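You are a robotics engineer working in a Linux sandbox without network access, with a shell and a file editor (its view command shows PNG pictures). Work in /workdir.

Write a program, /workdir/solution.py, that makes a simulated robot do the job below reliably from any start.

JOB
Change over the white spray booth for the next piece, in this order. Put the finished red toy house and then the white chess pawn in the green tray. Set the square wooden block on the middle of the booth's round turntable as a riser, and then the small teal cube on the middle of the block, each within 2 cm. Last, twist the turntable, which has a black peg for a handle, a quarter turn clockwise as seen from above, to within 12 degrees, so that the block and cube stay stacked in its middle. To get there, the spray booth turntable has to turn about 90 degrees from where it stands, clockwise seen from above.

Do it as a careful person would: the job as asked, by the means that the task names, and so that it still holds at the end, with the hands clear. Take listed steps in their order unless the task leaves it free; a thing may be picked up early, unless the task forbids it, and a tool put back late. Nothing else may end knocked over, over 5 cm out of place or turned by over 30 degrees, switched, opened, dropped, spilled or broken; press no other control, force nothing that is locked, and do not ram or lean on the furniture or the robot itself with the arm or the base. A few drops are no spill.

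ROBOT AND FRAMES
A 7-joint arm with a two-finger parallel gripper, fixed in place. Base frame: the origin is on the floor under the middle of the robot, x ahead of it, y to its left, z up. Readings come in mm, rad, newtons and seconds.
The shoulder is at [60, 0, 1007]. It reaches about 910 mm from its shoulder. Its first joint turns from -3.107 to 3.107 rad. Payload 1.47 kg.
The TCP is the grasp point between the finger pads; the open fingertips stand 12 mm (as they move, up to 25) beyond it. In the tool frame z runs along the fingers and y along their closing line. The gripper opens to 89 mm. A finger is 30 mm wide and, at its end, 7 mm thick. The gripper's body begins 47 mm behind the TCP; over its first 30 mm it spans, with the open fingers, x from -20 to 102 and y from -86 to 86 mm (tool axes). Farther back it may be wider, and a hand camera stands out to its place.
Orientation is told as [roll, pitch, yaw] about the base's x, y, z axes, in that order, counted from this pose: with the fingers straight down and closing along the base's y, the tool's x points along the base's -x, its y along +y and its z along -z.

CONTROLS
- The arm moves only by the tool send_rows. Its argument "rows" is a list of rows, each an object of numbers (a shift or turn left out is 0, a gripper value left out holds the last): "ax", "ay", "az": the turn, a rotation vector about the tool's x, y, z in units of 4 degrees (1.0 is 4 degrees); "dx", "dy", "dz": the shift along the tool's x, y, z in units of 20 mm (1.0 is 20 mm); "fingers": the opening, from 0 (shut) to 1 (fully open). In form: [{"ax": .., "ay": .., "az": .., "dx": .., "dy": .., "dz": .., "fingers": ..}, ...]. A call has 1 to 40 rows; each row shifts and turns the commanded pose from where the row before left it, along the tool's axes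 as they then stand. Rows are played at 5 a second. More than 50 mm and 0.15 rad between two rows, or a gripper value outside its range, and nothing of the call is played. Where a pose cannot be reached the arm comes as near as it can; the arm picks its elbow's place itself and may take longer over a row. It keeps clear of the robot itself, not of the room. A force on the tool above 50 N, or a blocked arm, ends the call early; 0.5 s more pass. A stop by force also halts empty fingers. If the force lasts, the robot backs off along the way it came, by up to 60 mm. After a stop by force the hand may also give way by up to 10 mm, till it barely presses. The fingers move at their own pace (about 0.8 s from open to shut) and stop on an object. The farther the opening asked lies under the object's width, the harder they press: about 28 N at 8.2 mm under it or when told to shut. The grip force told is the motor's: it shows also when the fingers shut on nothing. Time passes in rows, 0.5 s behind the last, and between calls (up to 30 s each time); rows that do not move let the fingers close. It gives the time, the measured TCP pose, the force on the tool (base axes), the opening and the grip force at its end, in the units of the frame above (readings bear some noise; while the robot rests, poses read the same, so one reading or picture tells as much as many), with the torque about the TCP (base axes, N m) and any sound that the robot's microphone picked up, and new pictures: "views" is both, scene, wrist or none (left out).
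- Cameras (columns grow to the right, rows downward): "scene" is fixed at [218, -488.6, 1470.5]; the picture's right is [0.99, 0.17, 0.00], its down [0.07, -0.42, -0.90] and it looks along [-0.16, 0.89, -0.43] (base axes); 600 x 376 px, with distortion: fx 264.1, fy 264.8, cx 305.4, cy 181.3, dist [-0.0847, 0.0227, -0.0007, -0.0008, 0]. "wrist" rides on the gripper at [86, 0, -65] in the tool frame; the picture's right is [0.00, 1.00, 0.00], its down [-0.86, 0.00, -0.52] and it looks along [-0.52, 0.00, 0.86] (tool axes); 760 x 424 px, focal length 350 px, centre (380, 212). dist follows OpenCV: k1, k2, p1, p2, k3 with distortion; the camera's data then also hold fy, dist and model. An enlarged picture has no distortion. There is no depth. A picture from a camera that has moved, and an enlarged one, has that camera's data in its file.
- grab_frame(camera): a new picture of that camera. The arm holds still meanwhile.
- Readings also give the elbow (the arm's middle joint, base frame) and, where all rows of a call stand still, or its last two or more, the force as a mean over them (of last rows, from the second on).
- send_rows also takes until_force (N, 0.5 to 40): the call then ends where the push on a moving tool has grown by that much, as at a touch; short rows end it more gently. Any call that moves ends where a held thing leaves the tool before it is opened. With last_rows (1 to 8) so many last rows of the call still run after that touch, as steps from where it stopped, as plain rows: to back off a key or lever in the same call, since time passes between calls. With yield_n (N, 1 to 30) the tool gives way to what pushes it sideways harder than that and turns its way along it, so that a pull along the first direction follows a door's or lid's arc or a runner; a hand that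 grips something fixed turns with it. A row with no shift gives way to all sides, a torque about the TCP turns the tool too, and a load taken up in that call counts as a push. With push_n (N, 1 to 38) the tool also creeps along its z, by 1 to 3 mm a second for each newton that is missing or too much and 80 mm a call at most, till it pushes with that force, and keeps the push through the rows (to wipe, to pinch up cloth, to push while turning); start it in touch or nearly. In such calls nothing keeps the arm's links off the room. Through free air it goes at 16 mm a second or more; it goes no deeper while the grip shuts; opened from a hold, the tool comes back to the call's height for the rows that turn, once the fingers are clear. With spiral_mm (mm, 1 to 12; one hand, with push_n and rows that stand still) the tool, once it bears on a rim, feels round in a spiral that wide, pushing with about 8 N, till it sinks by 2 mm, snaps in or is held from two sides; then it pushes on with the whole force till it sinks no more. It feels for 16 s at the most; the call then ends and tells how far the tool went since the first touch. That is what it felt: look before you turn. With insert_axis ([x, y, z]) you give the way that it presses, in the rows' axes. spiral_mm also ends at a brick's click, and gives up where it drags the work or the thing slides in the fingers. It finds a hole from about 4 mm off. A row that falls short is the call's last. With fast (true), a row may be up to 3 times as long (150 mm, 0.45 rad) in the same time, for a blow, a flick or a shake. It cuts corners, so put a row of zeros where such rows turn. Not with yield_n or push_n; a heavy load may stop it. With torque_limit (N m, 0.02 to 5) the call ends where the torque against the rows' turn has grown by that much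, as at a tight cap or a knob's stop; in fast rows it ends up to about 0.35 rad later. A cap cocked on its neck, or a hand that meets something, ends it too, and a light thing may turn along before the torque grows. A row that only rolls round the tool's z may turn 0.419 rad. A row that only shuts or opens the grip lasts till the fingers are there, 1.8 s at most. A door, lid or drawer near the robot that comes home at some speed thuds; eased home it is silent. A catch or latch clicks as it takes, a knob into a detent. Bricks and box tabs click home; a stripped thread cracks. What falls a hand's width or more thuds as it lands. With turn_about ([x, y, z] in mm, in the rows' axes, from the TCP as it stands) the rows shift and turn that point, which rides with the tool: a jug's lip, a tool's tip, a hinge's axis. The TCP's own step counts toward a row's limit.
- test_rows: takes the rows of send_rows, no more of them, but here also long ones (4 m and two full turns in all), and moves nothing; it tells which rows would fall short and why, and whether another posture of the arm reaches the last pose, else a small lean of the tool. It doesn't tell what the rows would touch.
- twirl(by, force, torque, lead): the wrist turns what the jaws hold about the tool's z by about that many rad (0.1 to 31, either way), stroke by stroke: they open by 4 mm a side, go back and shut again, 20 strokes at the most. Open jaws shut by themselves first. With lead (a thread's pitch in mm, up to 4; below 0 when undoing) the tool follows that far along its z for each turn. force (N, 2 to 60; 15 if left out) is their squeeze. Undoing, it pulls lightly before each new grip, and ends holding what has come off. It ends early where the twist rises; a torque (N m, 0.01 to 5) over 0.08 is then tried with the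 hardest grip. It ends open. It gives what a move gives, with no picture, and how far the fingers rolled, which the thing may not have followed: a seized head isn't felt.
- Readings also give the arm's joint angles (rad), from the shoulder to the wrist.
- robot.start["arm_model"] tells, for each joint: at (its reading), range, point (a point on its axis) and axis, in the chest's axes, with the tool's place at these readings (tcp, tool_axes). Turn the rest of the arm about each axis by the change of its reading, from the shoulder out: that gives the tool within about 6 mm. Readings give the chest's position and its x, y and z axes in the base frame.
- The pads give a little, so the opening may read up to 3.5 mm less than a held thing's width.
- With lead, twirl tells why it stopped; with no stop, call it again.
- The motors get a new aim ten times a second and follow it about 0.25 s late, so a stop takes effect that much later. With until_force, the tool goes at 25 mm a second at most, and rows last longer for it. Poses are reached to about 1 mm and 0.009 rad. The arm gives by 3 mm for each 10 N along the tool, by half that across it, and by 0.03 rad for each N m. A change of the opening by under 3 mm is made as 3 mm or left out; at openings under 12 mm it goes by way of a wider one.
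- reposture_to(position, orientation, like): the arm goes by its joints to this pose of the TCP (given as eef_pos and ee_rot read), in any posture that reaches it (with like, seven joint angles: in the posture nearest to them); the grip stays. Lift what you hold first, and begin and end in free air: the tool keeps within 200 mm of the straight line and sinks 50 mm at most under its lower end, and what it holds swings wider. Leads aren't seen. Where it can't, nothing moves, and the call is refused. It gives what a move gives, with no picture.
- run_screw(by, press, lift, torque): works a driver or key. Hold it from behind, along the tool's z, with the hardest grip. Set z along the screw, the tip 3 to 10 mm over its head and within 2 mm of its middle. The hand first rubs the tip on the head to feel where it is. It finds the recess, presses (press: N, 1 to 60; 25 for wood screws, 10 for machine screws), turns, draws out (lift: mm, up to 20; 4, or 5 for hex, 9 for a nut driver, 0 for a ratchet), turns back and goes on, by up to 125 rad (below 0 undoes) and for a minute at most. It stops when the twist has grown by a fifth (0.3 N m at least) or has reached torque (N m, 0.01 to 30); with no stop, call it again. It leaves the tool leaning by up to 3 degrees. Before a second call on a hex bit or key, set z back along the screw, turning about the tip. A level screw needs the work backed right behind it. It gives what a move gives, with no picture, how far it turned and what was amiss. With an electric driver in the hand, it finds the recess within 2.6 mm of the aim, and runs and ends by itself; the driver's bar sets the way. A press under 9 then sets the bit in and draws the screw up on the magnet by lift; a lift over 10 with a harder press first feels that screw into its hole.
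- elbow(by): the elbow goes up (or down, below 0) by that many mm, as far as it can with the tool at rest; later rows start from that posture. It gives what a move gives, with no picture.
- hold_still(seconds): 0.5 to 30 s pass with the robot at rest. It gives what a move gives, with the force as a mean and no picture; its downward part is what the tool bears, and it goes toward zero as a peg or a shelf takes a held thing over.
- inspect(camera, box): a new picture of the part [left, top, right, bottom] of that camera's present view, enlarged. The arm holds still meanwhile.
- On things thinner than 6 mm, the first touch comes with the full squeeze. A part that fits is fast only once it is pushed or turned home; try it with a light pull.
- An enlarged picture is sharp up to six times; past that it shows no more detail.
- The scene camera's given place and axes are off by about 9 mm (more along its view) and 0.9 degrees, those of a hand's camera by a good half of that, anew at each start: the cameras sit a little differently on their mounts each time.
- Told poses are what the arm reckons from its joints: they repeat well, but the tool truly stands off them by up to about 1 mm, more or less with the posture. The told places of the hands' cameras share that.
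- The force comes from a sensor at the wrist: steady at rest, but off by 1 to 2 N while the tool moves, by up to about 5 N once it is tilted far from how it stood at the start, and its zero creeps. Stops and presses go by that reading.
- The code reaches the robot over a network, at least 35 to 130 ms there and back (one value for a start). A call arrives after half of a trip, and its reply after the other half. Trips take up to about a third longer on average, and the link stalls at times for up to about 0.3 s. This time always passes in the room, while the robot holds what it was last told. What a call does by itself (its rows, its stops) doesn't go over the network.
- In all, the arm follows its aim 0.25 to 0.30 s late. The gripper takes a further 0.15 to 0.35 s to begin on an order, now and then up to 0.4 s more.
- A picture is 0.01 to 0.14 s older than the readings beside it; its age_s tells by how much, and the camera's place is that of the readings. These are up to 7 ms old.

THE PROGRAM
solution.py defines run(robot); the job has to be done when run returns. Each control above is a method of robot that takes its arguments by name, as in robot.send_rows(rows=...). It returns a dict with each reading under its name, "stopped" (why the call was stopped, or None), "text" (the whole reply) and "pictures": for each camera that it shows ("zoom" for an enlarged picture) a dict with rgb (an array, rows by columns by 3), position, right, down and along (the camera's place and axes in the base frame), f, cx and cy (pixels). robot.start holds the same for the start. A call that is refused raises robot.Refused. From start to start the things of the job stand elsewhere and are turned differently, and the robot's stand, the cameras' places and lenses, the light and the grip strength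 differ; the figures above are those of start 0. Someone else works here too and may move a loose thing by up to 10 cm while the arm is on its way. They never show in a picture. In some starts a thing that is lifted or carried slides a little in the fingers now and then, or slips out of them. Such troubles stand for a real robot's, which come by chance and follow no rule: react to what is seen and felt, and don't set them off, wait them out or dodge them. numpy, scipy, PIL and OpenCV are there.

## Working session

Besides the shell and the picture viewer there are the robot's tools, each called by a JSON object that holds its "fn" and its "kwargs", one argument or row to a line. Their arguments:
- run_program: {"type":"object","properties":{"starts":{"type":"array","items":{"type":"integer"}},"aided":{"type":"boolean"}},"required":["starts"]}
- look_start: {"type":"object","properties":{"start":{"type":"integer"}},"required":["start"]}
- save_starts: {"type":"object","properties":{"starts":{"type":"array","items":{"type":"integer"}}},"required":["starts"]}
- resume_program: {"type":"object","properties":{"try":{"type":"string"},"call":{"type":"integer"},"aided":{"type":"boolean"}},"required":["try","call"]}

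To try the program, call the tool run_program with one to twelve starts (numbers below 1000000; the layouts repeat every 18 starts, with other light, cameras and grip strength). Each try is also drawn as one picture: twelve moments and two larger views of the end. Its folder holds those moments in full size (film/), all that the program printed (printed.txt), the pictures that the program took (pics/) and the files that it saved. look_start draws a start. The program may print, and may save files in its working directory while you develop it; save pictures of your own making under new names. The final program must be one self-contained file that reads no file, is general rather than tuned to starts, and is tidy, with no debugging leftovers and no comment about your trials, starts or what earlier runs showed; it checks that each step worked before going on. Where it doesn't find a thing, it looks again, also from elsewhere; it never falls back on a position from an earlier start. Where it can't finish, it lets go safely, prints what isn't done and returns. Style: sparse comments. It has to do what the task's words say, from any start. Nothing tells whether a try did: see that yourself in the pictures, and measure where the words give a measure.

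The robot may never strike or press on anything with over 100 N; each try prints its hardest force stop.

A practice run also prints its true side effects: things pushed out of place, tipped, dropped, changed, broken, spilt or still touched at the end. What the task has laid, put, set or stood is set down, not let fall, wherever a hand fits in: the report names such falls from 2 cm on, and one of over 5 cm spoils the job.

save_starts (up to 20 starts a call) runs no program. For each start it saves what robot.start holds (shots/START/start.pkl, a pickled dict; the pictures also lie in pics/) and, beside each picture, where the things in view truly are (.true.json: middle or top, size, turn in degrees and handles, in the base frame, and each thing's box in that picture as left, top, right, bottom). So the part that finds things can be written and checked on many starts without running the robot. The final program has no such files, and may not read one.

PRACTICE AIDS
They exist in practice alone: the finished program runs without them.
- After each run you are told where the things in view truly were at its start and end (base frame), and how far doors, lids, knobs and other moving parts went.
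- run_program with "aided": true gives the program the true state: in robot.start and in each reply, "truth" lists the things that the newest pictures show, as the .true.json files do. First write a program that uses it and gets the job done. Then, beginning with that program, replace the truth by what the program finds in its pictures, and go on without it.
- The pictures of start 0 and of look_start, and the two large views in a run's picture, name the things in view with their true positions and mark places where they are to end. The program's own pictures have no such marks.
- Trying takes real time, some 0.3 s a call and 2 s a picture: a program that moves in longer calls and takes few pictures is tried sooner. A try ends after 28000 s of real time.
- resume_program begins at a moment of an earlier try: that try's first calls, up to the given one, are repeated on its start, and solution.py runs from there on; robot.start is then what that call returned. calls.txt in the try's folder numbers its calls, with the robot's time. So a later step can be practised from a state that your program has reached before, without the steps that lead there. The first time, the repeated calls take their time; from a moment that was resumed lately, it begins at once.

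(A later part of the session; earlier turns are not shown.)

```bash
cd /workdir && ls && cat mk.sh && wc -l src/* && cat src/a_geom.py src/b_view.py
```

```text
__pycache__
a.png
b.png
dev.py
ed.py
ev.pkl
ev.py
ex1.py
ex2.py
fake.py
kin.py
m_scene0.png
m_scene1.png
m_scene2.png
m_wrist0.png
m_wrist1.png
m_wrist2.png
mk.sh
pics
runs
sh.py
shots
solution.py
src
start0
t1.py
t2.py
t3.py
t4.py
t5.py
t6.py
t7.py
t8.py
tab.py
z_dev.py
#!/bin/bash
cd /workdir; cat src/[a-y]_*.py > solution.py
case "$1" in final) ;; cheat) sed 's/__CHEAT__/True/' z_dev.py >> solution.py;; *) sed 's/__CHEAT__/False/' z_dev.py >> solution.py;; esac
python3 -m py_compile solution.py
   81 src/a_geom.py
  176 src/b_view.py
  219 src/c_match.py
  170 src/d_plan.py
  244 src/e_planner.py
  417 src/f_job.py
 1307 total
"""Spray booth changeover: clear the turntable, stack block and cube on it, turn it."""
import itertools
from dataclasses import dataclass

import cv2
import numpy as np
from scipy.spatial.transform import Rotation

UP = np.array([0.0, 0.0, 1.0])
DEG = np.pi / 180
FINGERS_DOWN = np.diag([-1.0, 1.0, -1.0])
OPEN = 88.9

# Sizes of the furniture in mm. The booth frame has its origin under the turntable's
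# middle, u into the booth and v to the left.
BENCH_Z, BOOTH_Z, TABLE_Z, TRAY_FLOOR = 900.0, 906.0, 930.0, 3.0
BENCH_U, BENCH_V = -315.0, 480.0
BOOTH_U, BOOTH_V, BACK_U, HEADER_Z = -150.0, 280.0, 180.0, 1290.0
TABLE_R, PEG_ORBIT = 110.0, 90.0


class Failed(Exception):
    pass


def wrap(angle, period=2 * np.pi):
    return (angle + period / 2) % period - period / 2


def unit(v):
    return v / np.maximum(np.linalg.norm(v, axis=-1, keepdims=True), 1e-9)


def spin(angle):
    c, s = np.cos(angle), np.sin(angle)
    return np.array([[c, -s, 0], [s, c, 0], [0, 0, 1]])


def bearing(v):
    return float(np.arctan2(v[1], v[0]))


def tool_axes(heading, tilt):
    """Fingers leaning by tilt toward heading, closing level, with the camera uppermost."""
    ch, sh, ct, st = np.cos(heading), np.sin(heading), np.cos(tilt), np.sin(tilt)
    return np.stack([np.stack([ct * ch, ct * sh, st], -1),
                     np.stack([sh, -ch, 0 * sh], -1),
                     np.stack([st * ch, st * sh, -ct], -1)], -1)


def fingertip(opening):
    """How far the fingertips stand beyond the TCP: they swing on 55 mm links."""
    return np.sqrt(55.0 ** 2 - (np.asarray(opening) / 2 - 9) ** 2) - 30


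def cuboid(xs, ys, zs):
    return np.array(list(itertools.product(xs, ys, zs)), float)


def lathe(*rings, sides=16):
    a = np.arange(sides) * 2 * np.pi / sides
    return np.vstack([np.c_[r * np.cos(a), r * np.sin(a), np.full(sides, z)] for r, z in rings])


def rounded_rectangle(length, width, radius, z):
    a = np.linspace(0, np.pi / 2, 4)
    corner = np.c_[length / 2 - radius * (1 - np.cos(a)), width / 2 - radius * (1 - np.sin(a))]
    return np.vstack([cuboid((-x, x), (-y, y), [z]) for x, y in corner])


@dataclass(frozen=True)
class Booth:
    x: float
    y: float
    angle: float

    def base(self, u, v, z):
        return np.stack(np.broadcast_arrays(u, v, z), -1) @ spin(self.angle).T + [self.x, self.y, 0]

    def local(self, p):
        return (np.asarray(p) - [self.x, self.y, 0]) @ spin(self.angle)


# ---------------------------------------------------------------- seeing

def finger_parts(opening):
    tip, parts = fingertip(opening), []
    for side in (-1, 1):
        for width, inner, outer, end in ((14, 0, 2, 1), (15, 1.6, 7, 0), (15, 1.6, 8.3, 14)):
            ys = side * (opening / 2 + np.array([inner, outer]))
            parts.append(cuboid((-width, width), ys, (tip - 45, tip - end)))
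    return parts


def knuckle_parts(opening):
    tip, half = fingertip(opening), opening / 2
    return [np.vstack([cuboid((-16, 16), (side * half, side * (half + 20)), [tip - 32]),
                       cuboid((-16, 16), (0, side * (half + 50)), [tip - 68])]) for side in (-1, 1)]


def ramp(x, low, high):
    return np.clip((x - low) / (high - low), 0, 1)


def lookup(image, px):
    """Bilinear samples of an image at pixel positions of any shape."""
    flat = px.reshape(-1, 2).astype(np.float32)
    count = len(flat)
    flat = np.vstack([flat, np.zeros((-count % 512, 2), np.float32)]).reshape(-1, 512, 2)
    out = cv2.remap(image, flat, None, cv2.INTER_LINEAR)
    return out.reshape(-1, *image.shape[2:])[:count].reshape(px.shape[:-1] + image.shape[2:])


class View:
    """A picture with its camera, and the colour and edge maps made from it."""

    def __init__(self, picture, shift=0.0, white=(0.0, -0.04)):
        rgb = np.ascontiguousarray(picture["rgb"])
        self.f, self.centre = picture["f"], np.array([picture["cx"], picture["cy"]]) - 0.5
        if picture.get("dist") is not None:
            k = np.array([[self.f, 0, self.centre[0]], [0, self.f, self.centre[1]], [0, 0, 1]])
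            given = k.copy()
            given[1, 1] = picture.get("fy", self.f)
            rgb = cv2.undistort(rgb, given, np.array(picture["dist"], float), None, k)
        self.axes = np.array([picture["right"], picture["down"], picture["along"]], float)
        self.position = np.array(picture["position"], float) + shift
        self.rgb = cv2.GaussianBlur(rgb.astype(np.float32), (0, 0), 0.8)
        self.log = np.log(self.rgb + 6)
        self.light = self.rgb.mean(2)
        self.red = self.log[..., 0] - self.log[..., 1] - np.float32(white[0])
        self.blue = self.log[..., 2] - self.log[..., 1] - np.float32(white[1])
        self.clear = np.zeros(rgb.shape[:2], np.float32)
        self.clear[4:-4, 4:-4] = 1
        self.cache = {}

    def project(self, points):
        q = (points - self.position) @ self.axes.T
        return self.centre + self.f * q[..., :2] / np.maximum(q[..., 2:], 1.0)

    def on_plane(self, px, z):
        ray = (np.asarray(px) - self.centre) / self.f @ self.axes[:2] + self.axes[2]
        return self.position + ray * (z - self.position[2]) / np.minimum(ray[..., 2:], -0.05)

    def scale(self, point):
        return self.f / max((point - self.position) @ self.axes[2], 1.0)

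    def sees(self, points):
        return lookup(self.clear, self.project(points)) > 0.99

    def hide(self, parts, border):
        for part in parts:
            hull = cv2.convexHull(self.project(part).round().astype(np.int32))
            cv2.fillConvexPoly(self.clear, hull, 0)
            cv2.polylines(self.clear, [hull], True, 0, 2 * border + 1)

    def colour(self, name):
        """How well each pixel agrees with a named colour, from 0 to 1."""
        if name not in self.cache:
            red, blue, light = self.red, self.blue, self.light
            if name == "red":
                m = ramp(red, 0.4, 0.7) * ramp(blue, -0.55, -0.4)
            elif name == "teal":
                m = ramp(-red, 0.15, 0.45) * ramp(blue, -0.2, -0.08) * ramp(-blue, -0.33, -0.23)
            elif name == "green":
                m = ramp(-red, 0.08, 0.25) * ramp(-blue, 0.06, 0.18)
            elif name == "wood":
                m = ramp(red - blue, 0.08, 0.2) * ramp(red, -0.1, -0.02) * ramp(-red, -0.6, -0.45)
                m = np.maximum(m, self.colour("teal"))  # the cube may stand on the block
            elif name == "white":
                m = (ramp(blue - red, -0.32, -0.18) * ramp(-np.abs(red), -0.3, -0.15)
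                     * ramp(light, 25, 55))
            elif name == "black":
                around = cv2.dilate(cv2.GaussianBlur(light, (0, 0), 3), np.ones((45, 45)))
                m = ramp((around + 6) / (light + 6), 1.3, 1.8) * ramp(-light, -130, -90)
                m = m * ramp(-red, -0.7, -0.4)
            else:
                m = np.ones_like(light)
            self.cache[name] = m.astype(np.float32)
        return self.cache[name]

    def gradient(self, name):
        """Image gradient (d/dx and d/dy of three channels) that outlines a named colour."""
        vivid = name in ("red", "teal", "green")
        key = "edge " + (name if vivid else "light")
        if key not in self.cache:
            r, g, b = np.moveaxis(self.rgb, 2, 0)
            if vivid:
                lead = {"red": r - g, "teal": b - r, "green": g - (r + b) / 2}[name]
                lead = np.maximum(lead, 0)
                image = 0.5 * lead / (cv2.dilate(lead, np.ones((7, 7))) + 12)
                image = np.dstack([image, 0.6 * np.log(self.light + 15), 0 * image])
            else:
                image = np.dstack([np.log(self.light + 15), self.red * 0.7, self.blue * 0.7])
            image = image.astype(np.float32)
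            self.cache[key] = [cv2.Sobel(image, -1, *d, scale=1 / 8) for d in ((1, 0), (0, 1))]
        return self.cache[key]

    def edge(self, name, px, normals):
        """Strength of edges across the normals, less that of edges along them."""
        gx, gy = (lookup(g, px) for g in self.gradient(name))
        nx, ny = normals[..., :1], normals[..., 1:]
        across = np.linalg.norm(gx * nx + gy * ny, axis=-1)
        along = np.linalg.norm(gx * ny - gy * nx, axis=-1)
        return np.maximum(across - 0.7 * along, 0)


def bench_map(views, cell, half):
    """Plan of the bench: wood, white or other in three channels, zero where unseen."""
    grid = (np.mgrid[-half:half + 1, -half:half + 1][::-1] * cell).transpose(1, 2, 0)
    points = np.dstack([grid, np.full(grid.shape[:2], (BENCH_Z + BOOTH_Z) / 2)])
    labels = np.zeros(grid.shape[:2] + (3,), np.float32)
    for view in views:
        warm = (view.red - view.blue > 0.2) & (view.red < 0.4) & (view.red > -0.05)
        if not (warm & (view.clear > 0)).any():
            continue
        level = np.percentile(view.light[warm & (view.clear > 0)], 80)
        wood = warm & (view.light > 0.5 * level)
        white = (np.abs(view.red - view.blue) < 0.2) & (view.light > 0.75 * level)
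        image = np.dstack([wood, white, ~wood & ~white]) * view.clear[..., None]
        labels += lookup(image.astype(np.float32), view.project(points))
    return labels / np.maximum(labels.sum(2, keepdims=True), 1)


def find_booth(views):
    """The booth's pose, from the straight edge where its white floor meets the wooden bench."""
    cell, half = 3.0, 380
    labels = bench_map(views, cell, half)
    wood, white = (cv2.dilate((labels[..., k] > 0.5).astype(np.uint8), np.ones((5, 5)))
                   for k in (0, 1))
    lines = cv2.HoughLines(wood & white, 2, DEG, 70)
    if lines is None:
        return None
    points = (np.argwhere(wood & white)[:, ::-1] - half) * cell
    u, v = np.mgrid[-435:-80:10, -800:801:10]
    model = np.zeros(u.shape + (3,))
    model[u < BENCH_U - 25] = -0.5, -0.5, 0
    model[(u > BENCH_U) & (u < BOOTH_U)] = 0.5, -1, -0.5
    best = (0.0, None)
    for rho, theta in lines[:40, 0]:
        normal = np.array([np.cos(theta), np.sin(theta)])
        offset = (rho - half * normal.sum()) * cell
        for tolerance in (10, 8, 7):
            near = points[np.abs(points @ normal - offset) < tolerance]
            normal = np.linalg.eigh(np.cov(near.T))[1][:, 0]
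            normal *= np.sign(normal @ near.mean(0))
            offset = normal @ near.mean(0)
        side = np.array([-normal[1], normal[0]])
        guess = Booth(*((offset - BOOTH_U) * normal + np.median(near @ side) * side), bearing(normal))
        seen = lookup(labels, guess.base(u, v, 0)[..., :2] / cell + half)
        before, behind = (seen[np.abs(u[:, 0] - BOOTH_U - d) < 6].mean(0) for d in (-15, 12))
        evidence = before[:, 0] * behind[:, 1] - behind[:, 0]
        windows = np.convolve(evidence, np.ones(int(BOOTH_V / 5) + 1), "same")
        score = windows.max() * np.sum(model * seen) if windows.max() > 12 else 0
        if score > best[0]:
            middle = v[0, windows > windows.max() - 1].mean()
            best = score, Booth(*guess.base(0, middle, 0)[:2], guess.angle)
    return best[1]
```

```bash
cd /workdir && cat src/c_match.py src/d_plan.py
```

```text
class Rest:
    """A kind of thing in one of the attitudes in which it can lie on a level top."""

    def __init__(self, parts, period, grips=(), roll=0.0, pitch=0.0):
        turn = Rotation.from_euler("xy", [roll, pitch], degrees=True).as_matrix()
        points = np.vstack(parts) @ turn.T
        low, high = points.min(0), points.max(0)
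        origin = np.r_[(low + high)[:2] / 2, low[2]]
        self.parts = [part @ turn.T - origin for part in parts]
        self.size, self.period = high - low, period * DEG
        self.grips = [(bearing(turn @ axis), width, turn @ point - origin)
                      for axis, width, point in grips if abs((turn @ axis)[2]) < 0.2]


@dataclass(frozen=True)
class Kind:
    name: str
    colour: str
    rests: tuple
    flat_top: bool = False


def make_kinds():
    x, y, z = np.eye(3)
    gable = [(-20, 0), (20, 0), (20, 26), (0, 44), (-20, 26)]
    house = [np.array([[a, b, c] for a, c in gable for b in (-16, 16)], float),
             cuboid((6.5, 13.5), (-3.5, 3.5), (30, 44))]
    walls = [(y, 32, 18 * z), (x, 40, 15 * z)]
    pawn = [lathe((15, 0), (15, 5), (9, 10)), lathe((9, 10), (5.5, 30)),
            lathe((5.5, 30), (10, 33), (5, 35)), lathe((5, 35), (8, 41), (8, 46), (1, 51))]
    block = [cuboid((-30, 30), (-30, 30), (-15, 15))]
    sides = [(x, 60, 0 * z), (y, 60, 0 * z)]
    cube = [cuboid((-12.5, 12.5), (-12.5, 12.5), (-12.5, 12.5))]
    tray = np.vstack([rounded_rectangle(200 - less, 130 - less, 15, height)
                      for less, height in ((10, 0), (0, 8), (0, 34))])
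    return (
        Kind("house", "red", (Rest(house, 360, walls), Rest(house, 360, walls, pitch=90),
                              Rest(house, 360, walls, pitch=-90), Rest(house, 360, walls, roll=90),
                              Rest(house, 360, walls, pitch=-138))),
        Kind("pawn", "white", (Rest(pawn, 0, [(y, 20, 34 * z)]),
                               Rest(pawn, 360, [(y, 30, 8 * z)], pitch=99))),
        Kind("block", "wood", (Rest(block, 90, sides), Rest(block, 180, sides, pitch=90)), True),
        Kind("cube", "teal", (Rest(cube, 90, [(x, 25, 0 * z), (y, 25, 0 * z)]),)),
        Kind("tray", "green", (Rest([tray], 180),)),
        Kind("peg", "black", (Rest([lathe((8, 0), (8, 30))], 0, [(y, 17, 23 * z)]),), True),
        Kind("turntable", "any", (Rest([lathe((TABLE_R, 0), (TABLE_R, 10), sides=48)], 0),), True))


HOUSE, PAWN, BLOCK, CUBE, TRAY, PEG, TABLE = make_kinds()


@dataclass
class Thing:
    kind: Kind
    rest: Rest
    position: np.ndarray
    yaw: float = 0.0
    score: float = 0.0
    share: float = 1.0

    def merit(self):
        return self.score * min(1, self.share + 0.25) + 0.08 * (self.rest is self.kind.rests[0])

    def parts(self):
        return [part @ spin(self.yaw).T + self.position for part in self.rest.parts]

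    def middle(self):
        return self.position + UP * self.rest.size[2] / 2

    def top(self):
        return self.position[2] + self.rest.size[2]

    def local(self, points):
        return (points - self.position) @ spin(self.yaw)

    def covers(self, points, inset=0.0):
        return np.all(np.abs(self.local(points)[..., :2]) < self.rest.size[:2] / 2 - inset, -1)


def outline(view, parts, count, flat_top=False):
    """Points on the outline of convex parts, their normals in the picture, and inner points."""
    if flat_top:
        parts = [parts[0], parts[0][parts[0][:, 2] > parts[0][:, 2].max() - 0.1]]
    hulls = []
    for part in parts:
        px = view.project(part)
        order = cv2.convexHull(px.astype(np.float32), returnPoints=False)[:, 0]
        step = np.roll(px[order], -1, 0) - px[order]
        hulls.append((part[order], px[order], unit(step[:, ::-1] * [1, -1]), np.hypot(*step.T)))
    spacing = sum(hull[3].sum() for hull in hulls) / (count * len(hulls) ** 0.5)
    points, normals, inner = [], [], []
    for k, (corners, _, normal, length) in enumerate(hulls):
        ends = np.cumsum(length)
        at = np.arange(min(spacing, ends[-1]) / 2, ends[-1], spacing)
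        side = np.searchsorted(ends, at)
        share = ((ends[side] - at) / length[side])[:, None]
        p = share * corners[side] + (1 - share) * corners[(side + 1) % len(corners)]
        keep = np.ones(len(p), bool)
        for j, (_, px, other, _) in enumerate(hulls):
            if j != k and not (flat_top and k == 0):
                depth = np.max(np.sum((view.project(p)[:, None] - px) * other, 2), 1)
                keep &= depth < -0.5 if flat_top else depth > 0.2 * np.sign(k - j)
        points.append(p[keep])
        normals.append(normal[side[keep]])
        middle = corners.mean(0)
        inner += [middle + 0.78 * (p[::2] - middle), middle + 0.4 * (p[1::4] - middle)]
    return np.vstack(points), np.vstack(normals), np.vstack(inner)


def edge_step(view, colour, points, normals, motions, reach):
    """The amounts of the given motions that bring outline points onto the nearest edges."""
    px = view.project(points)
    offsets = np.linspace(-reach, reach, 4 * reach + 1)
    probes = px[:, None] + offsets[:, None] * normals[:, None]
    strength = view.edge(colour, probes, normals[:, None]) * (lookup(view.clear, probes) > 0.99)
    peak = np.argmax(strength * np.exp(-0.7 * (offsets / reach) ** 2), 1)
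    near = (np.abs(offsets - offsets[peak, None]) < 1.6) * strength ** 3 + 1e-15
    miss = near @ offsets / near.sum(1)
    weight = ramp(strength[np.arange(len(px)), peak], 0.006, 0.04) * view.sees(points)
    slopes = np.stack([np.sum((view.project(points + m) - px) * normals, 1) for m in motions], 1)
    step = np.zeros(len(motions))
    for tolerance in (reach, reach / 2, 1.0):
        w = weight / (1 + ((miss - slopes @ step) / tolerance) ** 2)
        step = np.linalg.solve(slopes.T * w @ slopes + 0.3 * np.eye(len(step)), slopes.T * w @ miss)
    return step


def match_score(view, kind, parts):
    """From 0 to 1: sharp edges with the right colour within; and the outline's share in view."""
    points, normals, inner = outline(view, parts, 120, kind.flat_top)
    seen, filled = view.sees(points), view.sees(inner)
    if seen.mean() < 0.45 or not filled.any():
        return 0.0, 0.0
    probes = view.project(points)[:, None] + np.array([-1, 0, 1, -4, 4])[:, None] * normals[:, None]
    strength = view.edge(kind.colour, probes, normals[:, None])
    sharp = ramp(strength[:, :3].max(1) - strength[:, 3:].mean(1), 0.004, 0.025)
    fill = lookup(view.colour(kind.colour), view.project(inner[filled])).mean()
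    return float(sharp[seen].mean() * ramp(fill, 0.2, 0.85)), float(seen.mean())


def refine(view, thing, reaches=(6, 4, 2, 2)):
    kind, thing = thing.kind, Thing(thing.kind, thing.rest, thing.position.copy(), thing.yaw)
    radius = np.linalg.norm(thing.rest.size[:2]) / 2
    for reach in reaches:
        points, normals, _ = outline(view, thing.parts(), 120, kind.flat_top)
        turning = np.cross(UP, points - thing.position) / radius * (thing.rest.period > 0)
        step = edge_step(view, kind.colour, points, normals, [*np.eye(3)[:2], turning], reach)
        thing.position[:2] += step[:2]
        thing.yaw += step[2] / radius
    thing.score, thing.share = match_score(view, kind, thing.parts())
    return thing


def search(view, kind, rests, support, spots):
    """The best matches of a kind among candidate places, whose heights come from support."""
    key = "coarse " + kind.colour
    if key not in view.cache:
        angles = np.arange(8) * np.pi / 8
        grid = np.mgrid[:view.clear.shape[0], :view.clear.shape[1]][::-1].transpose(1, 2, 0)
        maps = [view.edge(kind.colour, grid, np.array([np.cos(a), np.sin(a)])) for a in angles]
        maps = [cv2.dilate(ramp(m, 0.008, 0.035).astype(np.float32), np.ones((4, 4))) for m in maps]
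        view.cache[key] = np.where(view.clear > 0, np.stack(maps), 0.35)
    edges, colour = view.cache[key], np.where(view.clear > 0, view.colour(kind.colour), 0.55)
    limit = np.array(view.clear.shape[::-1]) - 1

    def pixels(points, places):
        return np.clip(view.project(places[:, None] + points).round(), 0, limit).astype(int).T

    spots = np.c_[spots[:, :2], support(spots)]
    spots = spots[np.isfinite(spots[:, 2])]
    found = []
    for rest in rests:
        height = np.vstack(rest.parts)[:, 2].mean()
        core = lathe((0.2 * rest.size.min(), height), sides=5)
        places = spots[view.sees(spots + UP * height)]
        if not len(places):
            continue
        x, y = pixels(core, places)
        places = places[colour[y, x].mean(0) > 0.45]
        cells = np.unique(np.floor(places / [60, 60, 15]), axis=0, return_inverse=True)[1].ravel()
        turn = 6.0 / np.linalg.norm(rest.size[:2])
        for cell in np.unique(cells):
            group, best = places[cells == cell], Thing(kind, rest, None, score=-1)
            middle = group.mean(0)
            for yaw in np.arange(0, max(rest.period, turn), turn):
                parts = Thing(kind, rest, middle, yaw).parts()
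                points, normals, inner = outline(view, parts, 40, kind.flat_top)
                bins = np.round(np.arctan2(*normals.T[::-1]) * 8 / np.pi).astype(int) % 8
                x, y = pixels(points - middle, group)
                score = edges[bins[:, None], y, x].mean(0)
                x, y = pixels(inner[::2] - middle, group)
                score *= ramp(colour[y, x].mean(0), 0.2, 0.85)
                if score.max() > best.score:
                    best = Thing(kind, rest, group[score.argmax()], yaw, score.max())
            found.append(best)
    found.sort(key=lambda thing: -thing.score)
    return sorted((refine(view, thing) for thing in found[:8]), key=Thing.merit, reverse=True)


def camera_shift(view, position, axes, opening):
    """How far the hand's camera sits from its told place, judged by the fingertips it sees."""
    def tips(offset):
        parts = [(part - offset) @ axes.T + position for part in finger_parts(opening)]
        points, normals, _ = outline(view, parts, 500)
        keep = ((points - position) @ axes + offset)[:, 2] > fingertip(opening) - 24
        return points[keep], normals[keep]

    def contrast(points, normals, gap):
        px, level = view.project(points), view.log[..., 1].copy()
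        return ramp(lookup(level, px + gap * normals) - lookup(level, px - gap * normals), 0, 0.5)

    points, normals = tips(0)
    offsets = cuboid(*[np.arange(-14, 14.1, 2)] * 3)
    offset = offsets[contrast(points - (offsets @ axes.T)[:, None], normals, 5).mean(1).argmax()]
    for reach in (8, 5, 3, 2):
        offset = offset - edge_step(view, "any", *tips(offset), axes.T, reach)
    return offset, float(contrast(*tips(offset), 2).mean())


# ---------------------------------------------------------------- planning
# A pose is (x, y, z, heading, tilt) of the TCP. Bodies are balls: (x, y, z, radius, least gap,
# wanted gap). Obstacles are upright boxes: (x, y, yaw, half x, half y, rounding, bottom, top).

class ArmModel:
    def __init__(self, start):
        model = start["arm_model"]
        chest, origin = np.array(start["chest axes"]), np.array(start["chest position"])
        self.at, self.range = np.array(model["at"]), np.array(model["range"])
        self.points = np.array(model["point"]) @ chest + origin
        self.axes = unit(np.array(model["axis"]) @ chest)
        self.tcp = np.array(model["tcp"]) @ chest + origin
        self.tool = (np.array(model["tool_axes"]) @ chest).T
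        self.cross = np.cross(np.eye(3), self.axes[:, None])
        self.shoulder = self.points[1]

    def forward(self, q):
        """TCP, tool axes, and each joint's point and axis, for many postures at once."""
        turn, shift = np.broadcast_to(np.eye(3), (len(q), 3, 3)), np.zeros((len(q), 3))
        points, axes = [], []
        for k, angle in enumerate((q - self.at).T[..., None, None]):
            points.append(turn @ self.points[k] + shift)
            axes.append(turn @ self.axes[k])
            cross = self.cross[k]
            turn = turn @ (np.eye(3) + np.sin(angle) * cross + (1 - np.cos(angle)) * (cross @ cross))
            shift = points[-1] - turn @ self.points[k]
        return turn @ self.tcp + shift, turn @ self.tool, np.stack(points, 1), np.stack(axes, 1)

    def track(self, q, poses, steps, free=1.0):
        """Postures near q that reach the poses, and what is left of the error in mm."""
        wanted = tool_axes(poses[:, 3], poses[:, 4])
        for k in range(steps + 1):
            tcp, tool, points, axes = self.forward(q)
            error = np.hstack([poses[:, :3] - tcp, 150 * np.cross(tool, wanted, axis=1).sum(2)])
            if k == steps:
                return q, np.linalg.norm(error, axis=1)
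            slopes = np.concatenate([np.cross(axes, tcp[:, None] - points), 300 * axes], 2)
            slopes = slopes * np.reshape(free, (-1, 1))
            system = slopes.transpose(0, 2, 1) @ slopes + 200 * np.eye(6)
            step = (slopes @ np.linalg.solve(system, error[..., None]))[..., 0]
            q = q + step * 0.5 / np.maximum(np.abs(step).max(1, keepdims=True), 0.5)

    def radial(self, points):
        return np.arctan2(points[..., 1] - self.shoulder[1], points[..., 0] - self.shoulder[0])

    def solve(self, poses):
        """Postures with the elbow on top."""
        q = np.tile([0, -0.2, 0, 2.1, 0, 1.2, 0], (len(poses), 1))
        q[:, 0] = self.radial(poses)
        q[:, 5] -= poses[:, 4]
        q[:, 6] = q[:, 0] - poses[:, 3]
        return self.track(q, poses, 14, free=[1, 1, 0, 1, 1, 1, 1])

    def slack(self, q, error):
        """1 where the joints have room to move, below 0 at a limit or with the arm stretched."""
        room = np.minimum(q - self.range[:, 0], self.range[:, 1] - q).min(1)
        return np.minimum.reduce([(room - 0.05) / 0.2, (q[:, 3] - 0.6) / 0.4, (4 - error) / 2])

    def balls(self, q):
        _, tool, points, axes = self.forward(q)
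        elbow, wrist, forearm = points[:, 3], points[:, 5], axes[:, 4]
        corner = wrist - tool[..., 2] * 3 + np.cross(axes[:, 5], tool[..., 2]) * -76
        flange = corner + tool[..., 2] * 70
        balls = [(corner, 53), (flange, 44), ((corner + wrist) / 2, 50), ((flange + wrist) / 2, 48),
                 (elbow, 66), (elbow - 80 * axes[:, 3], 66)]
        # The forearm bends aside to hold the wrist from one end of its axis.
        for back, aside, radius in ((0, -22, 48), (0, 25, 48), (0, 66, 50), (55, 66, 48), (70, 10, 50),
                                    (110, 58, 48), (160, 28, 52), (215, 0, 50), (270, 0, 52), (330, 0, 60)):
            balls.append((wrist - back * forearm - aside * axes[:, 5], radius))
        return np.stack([np.c_[p, np.tile([r, 10, 45], (len(q), 1))] for p, r in balls], 1)


def hand_balls(opening):
    tip, half = fingertip(opening), opening / 2
    body = [(0, 0, -140, 46), (-36, 0, -74, 25), (-36, 0, -98, 25), (90, 0, -70, 28), (60, 0, -95, 18)]
    fingers = []
    for side in (-1, 1):
        body += [(0, side * 28, -70, 29), (0, side * 22, -105, 36),
                 (0, side * (half + 14), tip - 48, 15), (0, side * (half * 0.6 + 46), -62, 15)]
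        fingers += [(x, side * (half + 3.5), tip - back, 4) for x in (-12, -4, 4, 12) for back in (3, 10)]
        fingers += [(x, side * (half + 5), tip - back, 6.5) for x in (-10, 0, 10) for back in (20, 32)]
    return (np.c_[body, np.tile([2, 16], (len(body), 1))],
            np.c_[fingers, np.tile([0, 10], (len(fingers), 1))])


def thing_balls(thing):
    radius = 5.0
    x, y = thing.rest.size[:2] / 2 - radius + 1
    if thing.rest.period:
        ring = [p for p in cuboid(np.linspace(-x, x, 4), np.linspace(-y, y, 4), [radius])
                if abs(p[0]) > x - 1 or abs(p[1]) > y - 1]
    else:
        ring = lathe((x, radius), sides=8)
    return np.c_[ring @ spin(thing.yaw).T + thing.position, np.tile([radius, 0, 14], (len(ring), 1))]


def thing_boxes(thing):
    (x, y, z), (a, b) = thing.position, thing.rest.size[:2] / 2
    if thing.kind is not TRAY:
        return [(x, y, thing.yaw, a, b, 0 if thing.rest.period else a, z, thing.top())]
    walls = [((s * (a - 3), 0), (3, b)) for s in (-1, 1)] + [((0, s * (b - 3)), (a, 3)) for s in (-1, 1)]
    return [(*(spin(thing.yaw)[:2, :2] @ at + [x, y]), thing.yaw, *half, 0, z, thing.top())
            for at, half in walls]


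def furniture_boxes(booth, doubt):
    """Floors and walls; the side walls are thickened by the doubt in the booth's place."""
    def box(us, vs, zs):
        middle = booth.base(np.mean(us), np.mean(vs), 0)
        return (*middle[:2], booth.angle, np.ptp(us) / 2, np.ptp(vs) / 2, 0, *zs)

    deep, tall = (BOOTH_U, 400), (BENCH_Z, 1370)
    floors = [box((BENCH_U - 5, 400), (-2000, 2000), (0, BENCH_Z)),
              box(deep, (-BOOTH_V, BOOTH_V), (BENCH_Z, BOOTH_Z))]
    side = np.array([BOOTH_V - 14 - doubt, BOOTH_V + 2 + doubt])
    walls = [box(deep, side, tall), box(deep, -side, tall),
             box((BACK_U, 400), (-BOOTH_V, BOOTH_V), tall),
             box((BOOTH_U - 12, 400), (-side[1], side[1]), (HEADER_Z, 1370)),
             box((BOOTH_U - 35, BOOTH_U), (-240 - doubt, -200 + doubt), (1305, 1355)),
             # The bench right of the booth is taken up by the sprayer and the press.
             box((BOOTH_U - 40, 400), (-1200, 4 - BOOTH_V + doubt), (BENCH_Z, 1120))]
    return floors, walls


def ease(balls, boxes):
    """Per leading index: 1 with all wanted gaps kept, 0 at a least gap, below 0 when too close."""
    balls = balls.astype(np.float32)
    x, y, z, radius, least, wanted = np.moveaxis(balls, -1, 0)
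    nearest = np.full(x.shape, np.inf, np.float32)
    for bx, by, yaw, a, b, rounding, low, high in np.array(boxes, np.float32):
        dx, dy, c, s = x - bx, y - by, np.cos(yaw), np.sin(yaw)
        du, dv = np.abs(c * dx + s * dy) - (a - rounding), np.abs(c * dy - s * dx) - (b - rounding)
        flat = (np.hypot(np.maximum(du, 0), np.maximum(dv, 0))
                + np.minimum(np.maximum(du, dv), 0) - rounding)
        dz = np.maximum(low - z, z - high)
        gap = np.hypot(np.maximum(flat, 0), np.maximum(dz, 0)) + np.minimum(np.maximum(flat, dz), 0)
        nearest = np.minimum(nearest, gap)
    return np.minimum(((nearest - radius - least) / (wanted - least)).min(-1), 1)


def carried(balls, poses):
    """Balls given in the tool frame, at each of the poses."""
    axes = tool_axes(poses[:, 3], poses[:, 4])
    out = np.tile(balls, (len(poses), 1, 1))
    out[..., :3] = balls[:, :3] @ axes.transpose(0, 2, 1) + poses[:, None, :3]
    return out


def penalty(easiness):
    return (1 - np.minimum(easiness, 1)) ** 2 + 20 * np.maximum(-easiness, 0) + 5 * (easiness < 0)


def span(a, b):
    """Length of a move, with turns counted as the hand's rim sweeps them."""
    return np.linalg.norm((b - a) * [1, 1, 1, 220, 220], axis=-1)


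def raised(poses, height):
    return poses + np.multiply.outer(height, [0, 0, 1, 0, 0])


def grip_pose(point, floor, width, heading, tilt):
    """The pose that takes a point between the pads with the fingertips clear of the floor."""
    axes, tip = tool_axes(heading, tilt), fingertip(width)
    height = max(point[2] + (tip - 11) * np.cos(tilt),
                 floor + 3.5 + tip * np.cos(tilt) + 15 * np.sin(tilt))
    behind = np.r_[axes[:2, 2], 0] * (tip - 11)
    return np.r_[(point - behind)[:2], height, heading, tilt]
```

```bash
cd /workdir && cat src/e_planner.py
```

```text
def turned(poses, centre, angle):
    """Poses turned about an upright axis."""
    out = np.array(poses, float)
    out[..., :3] = (out[..., :3] - centre) @ spin(angle).T + centre
    out[..., 3] += angle
    return out


def between(corners, step):
    """Poses along a chain of straight moves, at most a step apart, without the first."""
    return np.vstack([np.linspace(a, b, int(span(a, b) // step) + 2)[1:]
                      for a, b in zip(corners, corners[1:])])


def disc(centre, radius):
    grid = np.mgrid[-radius:radius + 1:2, -radius:radius + 1:2].reshape(2, -1).T
    return grid[np.hypot(*grid.T) <= radius] + centre[:2]


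class Scene:
    """Where the booth and the things were last seen."""

    def __init__(self, booth):
        self.booth, self.doubt, self.things = booth, 90.0, {}

    def centre(self):
        return self.booth.base(0, 0, TABLE_Z)

    def boxes(self, without=()):
        return [box for kind, thing in self.things.items() if kind not in without
                for box in thing_boxes(thing)]

    def support(self, kind, spots):
        """The height at which a thing of that kind would stand at each spot, or NaN."""
        spots = np.c_[spots[:, :2], np.zeros(len(spots))]
        u, v, _ = self.booth.local(spots).T
        if kind is TABLE:
            return np.full(len(spots), TABLE_Z - TABLE.rests[0].size[2])
        if kind is PEG:
            return np.where(np.abs(np.hypot(u, v) - PEG_ORBIT) < 8, TABLE_Z, np.nan)
        z = np.where((u > BOOTH_U) & (np.abs(v) < BOOTH_V), BOOTH_Z, BENCH_Z)
        z[np.hypot(u, v) < TABLE_R] = TABLE_Z
        if kind is not TRAY:
            for under in (TRAY, BLOCK):
                thing = self.things.get(under)
                if thing and under is not kind:
                    top = thing.position[2] + TRAY_FLOOR if under is TRAY else thing.top()
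                    z[thing.covers(spots)] = top
        return np.where((u > BENCH_U - 5) & (u < BACK_U) & (v < BENCH_V), z, np.nan)


@dataclass
class Grip:
    thing: Thing
    pose: np.ndarray
    width: float
    opening: float
    cost: float = 0.0

    def in_tool(self, points):
        return (points - self.pose[:3]) @ tool_axes(*self.pose[3:])

    def load(self):
        """The gripped thing as balls in the tool frame."""
        balls = thing_balls(self.thing)
        return np.c_[self.in_tool(balls[:, :3]), balls[:, 3:]]

    def thing_at(self, pose):
        turn = pose[3] - self.pose[3]
        position = pose[:3] + spin(turn) @ (self.thing.position - self.pose[:3])
        return Thing(self.thing.kind, self.thing.rest, position, self.thing.yaw + turn)


class Planner:
    """Chooses poses and paths that keep the arm off the furniture and the things."""

    UNSAFE = 5.0

    def __init__(self, arm, scene):
        self.arm, self.scene, self.random = arm, scene, np.random.default_rng(0)
        self.shunned = []

    def nearness(self, poses, others):
        return sum(np.exp(-(span(other, poses) / 130) ** 2) for other in others)

    def above(self, poses):
        """Hovering poses; in the booth they lean back, which keeps the wrist under the header."""
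        hover = raised(poses, 62)
        hover[..., 4] += 10 * DEG * ramp(self.scene.booth.local(poses[..., :3])[..., 0], BOOTH_U, -60)
        return hover

    def hand_cost(self, poses, opening, load=None, floor=None, without=()):
        """With a floor the fingertips work just above it; without, they pass over all things."""
        floors, walls = furniture_boxes(self.scene.booth, self.scene.doubt)
        body, tips = hand_balls(opening)
        tips = tips if load is None else np.vstack([tips, load])
        boxes = floors + walls + self.scene.boxes(without)
        if floor is None:
            tips[:, 5] += 8
            near = boxes + [(0, 0, 0, 3000, 3000, 0, 0, BENCH_Z + 45)]
        else:
            near = [box for box in boxes if box[7] > floor + 1]
        return penalty(ease(carried(body, poses), boxes)) + penalty(ease(carried(tips, poses), near))

    def arm_cost(self, q, error):
        floors, walls = furniture_boxes(self.scene.booth, self.scene.doubt)
        # Through its straight position the wrist may flip over and bring the elbow down.
        wrist_bend = (q[:, 5] + 0.15) / 0.65
        return (penalty(self.arm.slack(q, error)) + penalty(wrist_bend)
                + 1.5 * penalty(ease(self.arm.balls(q), floors + walls)))

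    def tracked_cost(self, q, stages):
        """The arm's cost at each stage, as it would follow the stages from the postures q."""
        postures, errors = [], []
        for stage in stages:
            q, error = self.arm.track(q, stage, 2)
            postures.append(q)
            errors.append(error)
        return self.arm_cost(np.vstack(postures), np.hstack(errors)).reshape(stages.shape[:2])

    def landing_cost(self, poses, opening, load, floor, without):
        """The cost of coming straight down onto each pose."""
        hand = [self.hand_cost(raised(poses, height), opening, load, floor, without)
                for height in (0, 25)]
        hover = self.above(poses)
        hand.append(self.hand_cost(hover, opening, load, None, without))
        cost = np.max(hand, 0)
        hopeful = np.argsort(cost)[:400]
        arm = np.full(len(poses), 2 * self.UNSAFE)
        stages = np.linspace(hover[hopeful], poses[hopeful], 3)
        arm[hopeful] = self.tracked_cost(self.arm.solve(stages[0])[0], stages).max(0)
        return (cost + arm + 0.08 * (poses[:, 3] - self.arm.radial(poses)) ** 2
                + self.nearness(hover, self.shunned))

    def grips(self, thing):
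        """The safe ways to take a thing, best first."""
        radial, grips = self.arm.radial(thing.position), []
        for (axis, width, point), spare in itertools.product(thing.rest.grips, (26, 14)):
            turns = np.arange(0, 360, 15) if thing.rest.period == 0 else np.array([-90, 90])
            headings = radial + wrap(thing.yaw + axis + turns * DEG - radial)
            options = cuboid(headings, np.arange(10, 61, 5) * DEG, (0, -1, 1))
            point, opening = thing.position + spin(thing.yaw) @ point, min(width + spare, OPEN)
            poses = np.array([grip_pose(point + spin(heading)[:, 0] * slide * width / 5,
                                        thing.position[2], width, heading, tilt)
                              for heading, tilt, slide in options])
            costs = self.landing_cost(poses, opening, None, thing.position[2], [thing.kind])
            liking = 0.3 * np.abs(options[:, 2]) + (poses[:, 4] - 0.45) ** 2 + 0.25 * (spare < 20)
            grips += [Grip(thing, pose, width, opening, cost + like)
                      for pose, cost, like in zip(poses, costs, liking) if cost < self.UNSAFE]
        return sorted(grips, key=lambda grip: grip.cost)

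    def placing(self, grip, spots):
        """The best pose to set a gripped thing down at one of the spots (x, y, z, cost)."""
        radial, offset = self.arm.radial(spots[0]), grip.pose[:3] - grip.thing.position
        poses = np.array([[*spot[:3] + spin(heading - grip.pose[3]) @ offset, heading, grip.pose[4]]
                          for spot in spots for heading in radial + np.arange(-90, 91, 12) * DEG])
        costs = self.landing_cost(poses, grip.width + 14, grip.load(), spots[0, 2], [grip.thing.kind])
        total = (costs + np.repeat(spots[:, 3], len(poses) // len(spots))
                 + 0.04 * (poses[:, 3] - grip.pose[3]) ** 2)
        best = np.argmin(np.where(costs < self.UNSAFE, total, np.inf))
        return (total[best], poses[best]) if costs[best] < self.UNSAFE else (np.inf, None)

    def best_grip(self, thing, rest_of_job):
        """The grip that is best together with what has to be done with it."""
        tried, best = set(), (np.inf, None)
        for grip in self.grips(thing):
            if grip.cost < best[0] and grip.pose[4] not in tried:
                tried.add(grip.pose[4])
                best = min(best, (grip.cost + rest_of_job(grip), grip), key=lambda pair: pair[0])
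        return best[1]

    def stroke(self, peg, angle):
        """The best grip on the peg for turning the turntable by that angle, or None."""
        grips = self.grips(peg)[:250]
        if not grips:
            return None
        poses = np.array([grip.pose for grip in grips])
        arc = np.array([turned(poses, self.scene.centre(), a) for a in np.linspace(0, angle, 10)])
        stages = np.concatenate([[self.above(poses)], arc, [self.above(arc[-1])]])
        costs = self.tracked_cost(self.arm.solve(stages[0])[0], stages).max(0)
        costs += np.max([self.hand_cost(stage, grips[0].opening, None, TABLE_Z, [PEG, BLOCK, CUBE])
                         for stage in stages[2::3]], 0)
        best = np.argmin(np.where(costs < self.UNSAFE, 2 * costs + [grip.cost for grip in grips], np.inf))
        return grips[best] if costs[best] < self.UNSAFE else None

    def viewpoints(self, point, distance, camera, here, opening, load, used):
        """Poses that show a point from about that far, best first, unlike the used ones."""
        position, axes = camera
        headings = self.arm.radial(point) + np.arange(-105, 106, 15) * DEG
        options = np.array(list(itertools.product(
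            headings, np.arange(10, 61, 10) * DEG, (0.85, 1, 1.2), (-0.3, -0.1))))
        heading, tilt, reach, row = options.T
        tool = tool_axes(heading, tilt)
        rays = (tool @ unit(axes[2] + row[:, None] * axes[1])[..., None])[..., 0]
        eyes = point - rays * (reach * distance)[:, None]
        poses = np.c_[eyes - tool @ position, heading, tilt]
        sight = np.linspace(point, eyes, 8, axis=1)[:, 2:]
        sight = np.dstack([sight, np.broadcast_to([0, 0, 60], sight.shape)])
        costs = (self.hand_cost(poses, opening, load) + self.arm_cost(*self.arm.solve(poses)))
        total = (2 * costs + penalty(ease(sight, furniture_boxes(self.scene.booth, 0)[1]))
                 + 2 * (np.arccos(-rays[:, 2]) - 0.4) ** 2 + 3 * (reach - 1) ** 2
                 + 0.1 * (heading - self.arm.radial(poses)) ** 2 + span(here, poses) / 1000)
        if load is not None:
            total += 3 * (row > -0.2) + self.carrying_cost(poses)
        total += 2 * self.nearness(poses, used + self.shunned)
        return [poses[k] for k in np.argsort(total)[:3] if costs[k] < self.UNSAFE]

    def carrying_cost(self, poses):
        """Things are carried low and well in from the edge of the bench."""
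        u, _, z = np.moveaxis(self.scene.booth.local(poses[..., :3]), -1, 0)
        return (z - BENCH_Z) / 200 + 3 * (np.maximum(BENCH_U + 200 - u, 0) / 200) ** 2

    def path_costs(self, joints, corners, steps, opening, load):
        """The cost at each step of each chain of straight moves, as the arm would follow it."""
        poses = np.concatenate([corners[:1]] + [np.linspace(a, b, steps + 1)[1:]
                                                for a, b in zip(corners, corners[1:])])
        costs = self.tracked_cost(np.tile(joints, (poses.shape[1], 1)), poses)
        return poses, costs + self.hand_cost(np.vstack(poses), opening, load).reshape(costs.shape)

    def routes(self, here, joints, goal, opening, load):
        """Safe chains of straight moves to the goal: the direct one, then ones by two stations."""
        mean, steps = np.linspace(here, goal, 4), int(np.clip(span(here, goal) / 70 + 2, 3, 12))
        costs = self.path_costs(joints, mean[:, None], steps, opening, load)[1][:, 0]
        allowed = max(self.UNSAFE, costs[0] + 0.5)
        direct = load is None or span(here, goal) < 150
        if direct and costs.max() < min(allowed, max(costs[0], costs[-1]) + 0.1):
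            yield np.array([here, goal])
        for width in (1, 2, 3):
            spread = np.outer([0, 1, 1, 0], [30, 30, 30, 0.2, 0.15]) * width
            best = mean = np.linspace(here, goal, 4)
            for _ in range(3 + width):
                corners = mean[:, None] + spread[:, None] * self.random.standard_normal((4, 70, 5))
                corners[:, 0], corners[:, 1] = best, mean
                poses, costs = self.path_costs(joints, corners, steps, opening, load)
                total = costs[1:].max(0) + 2 * costs.mean(0) + span(corners[1:], corners[:-1]).sum(0) / 500
                if load is not None:
                    total += self.carrying_cost(poses).mean(0)
                order = np.argsort(total)
                best, elite = corners[:, order[0]], corners[:, order[:10]]
                mean, spread = elite.mean(1), 0.7 * elite.std(1) + 0.25 * spread
            if costs[:, order[0]].max() < allowed:
                yield best
```

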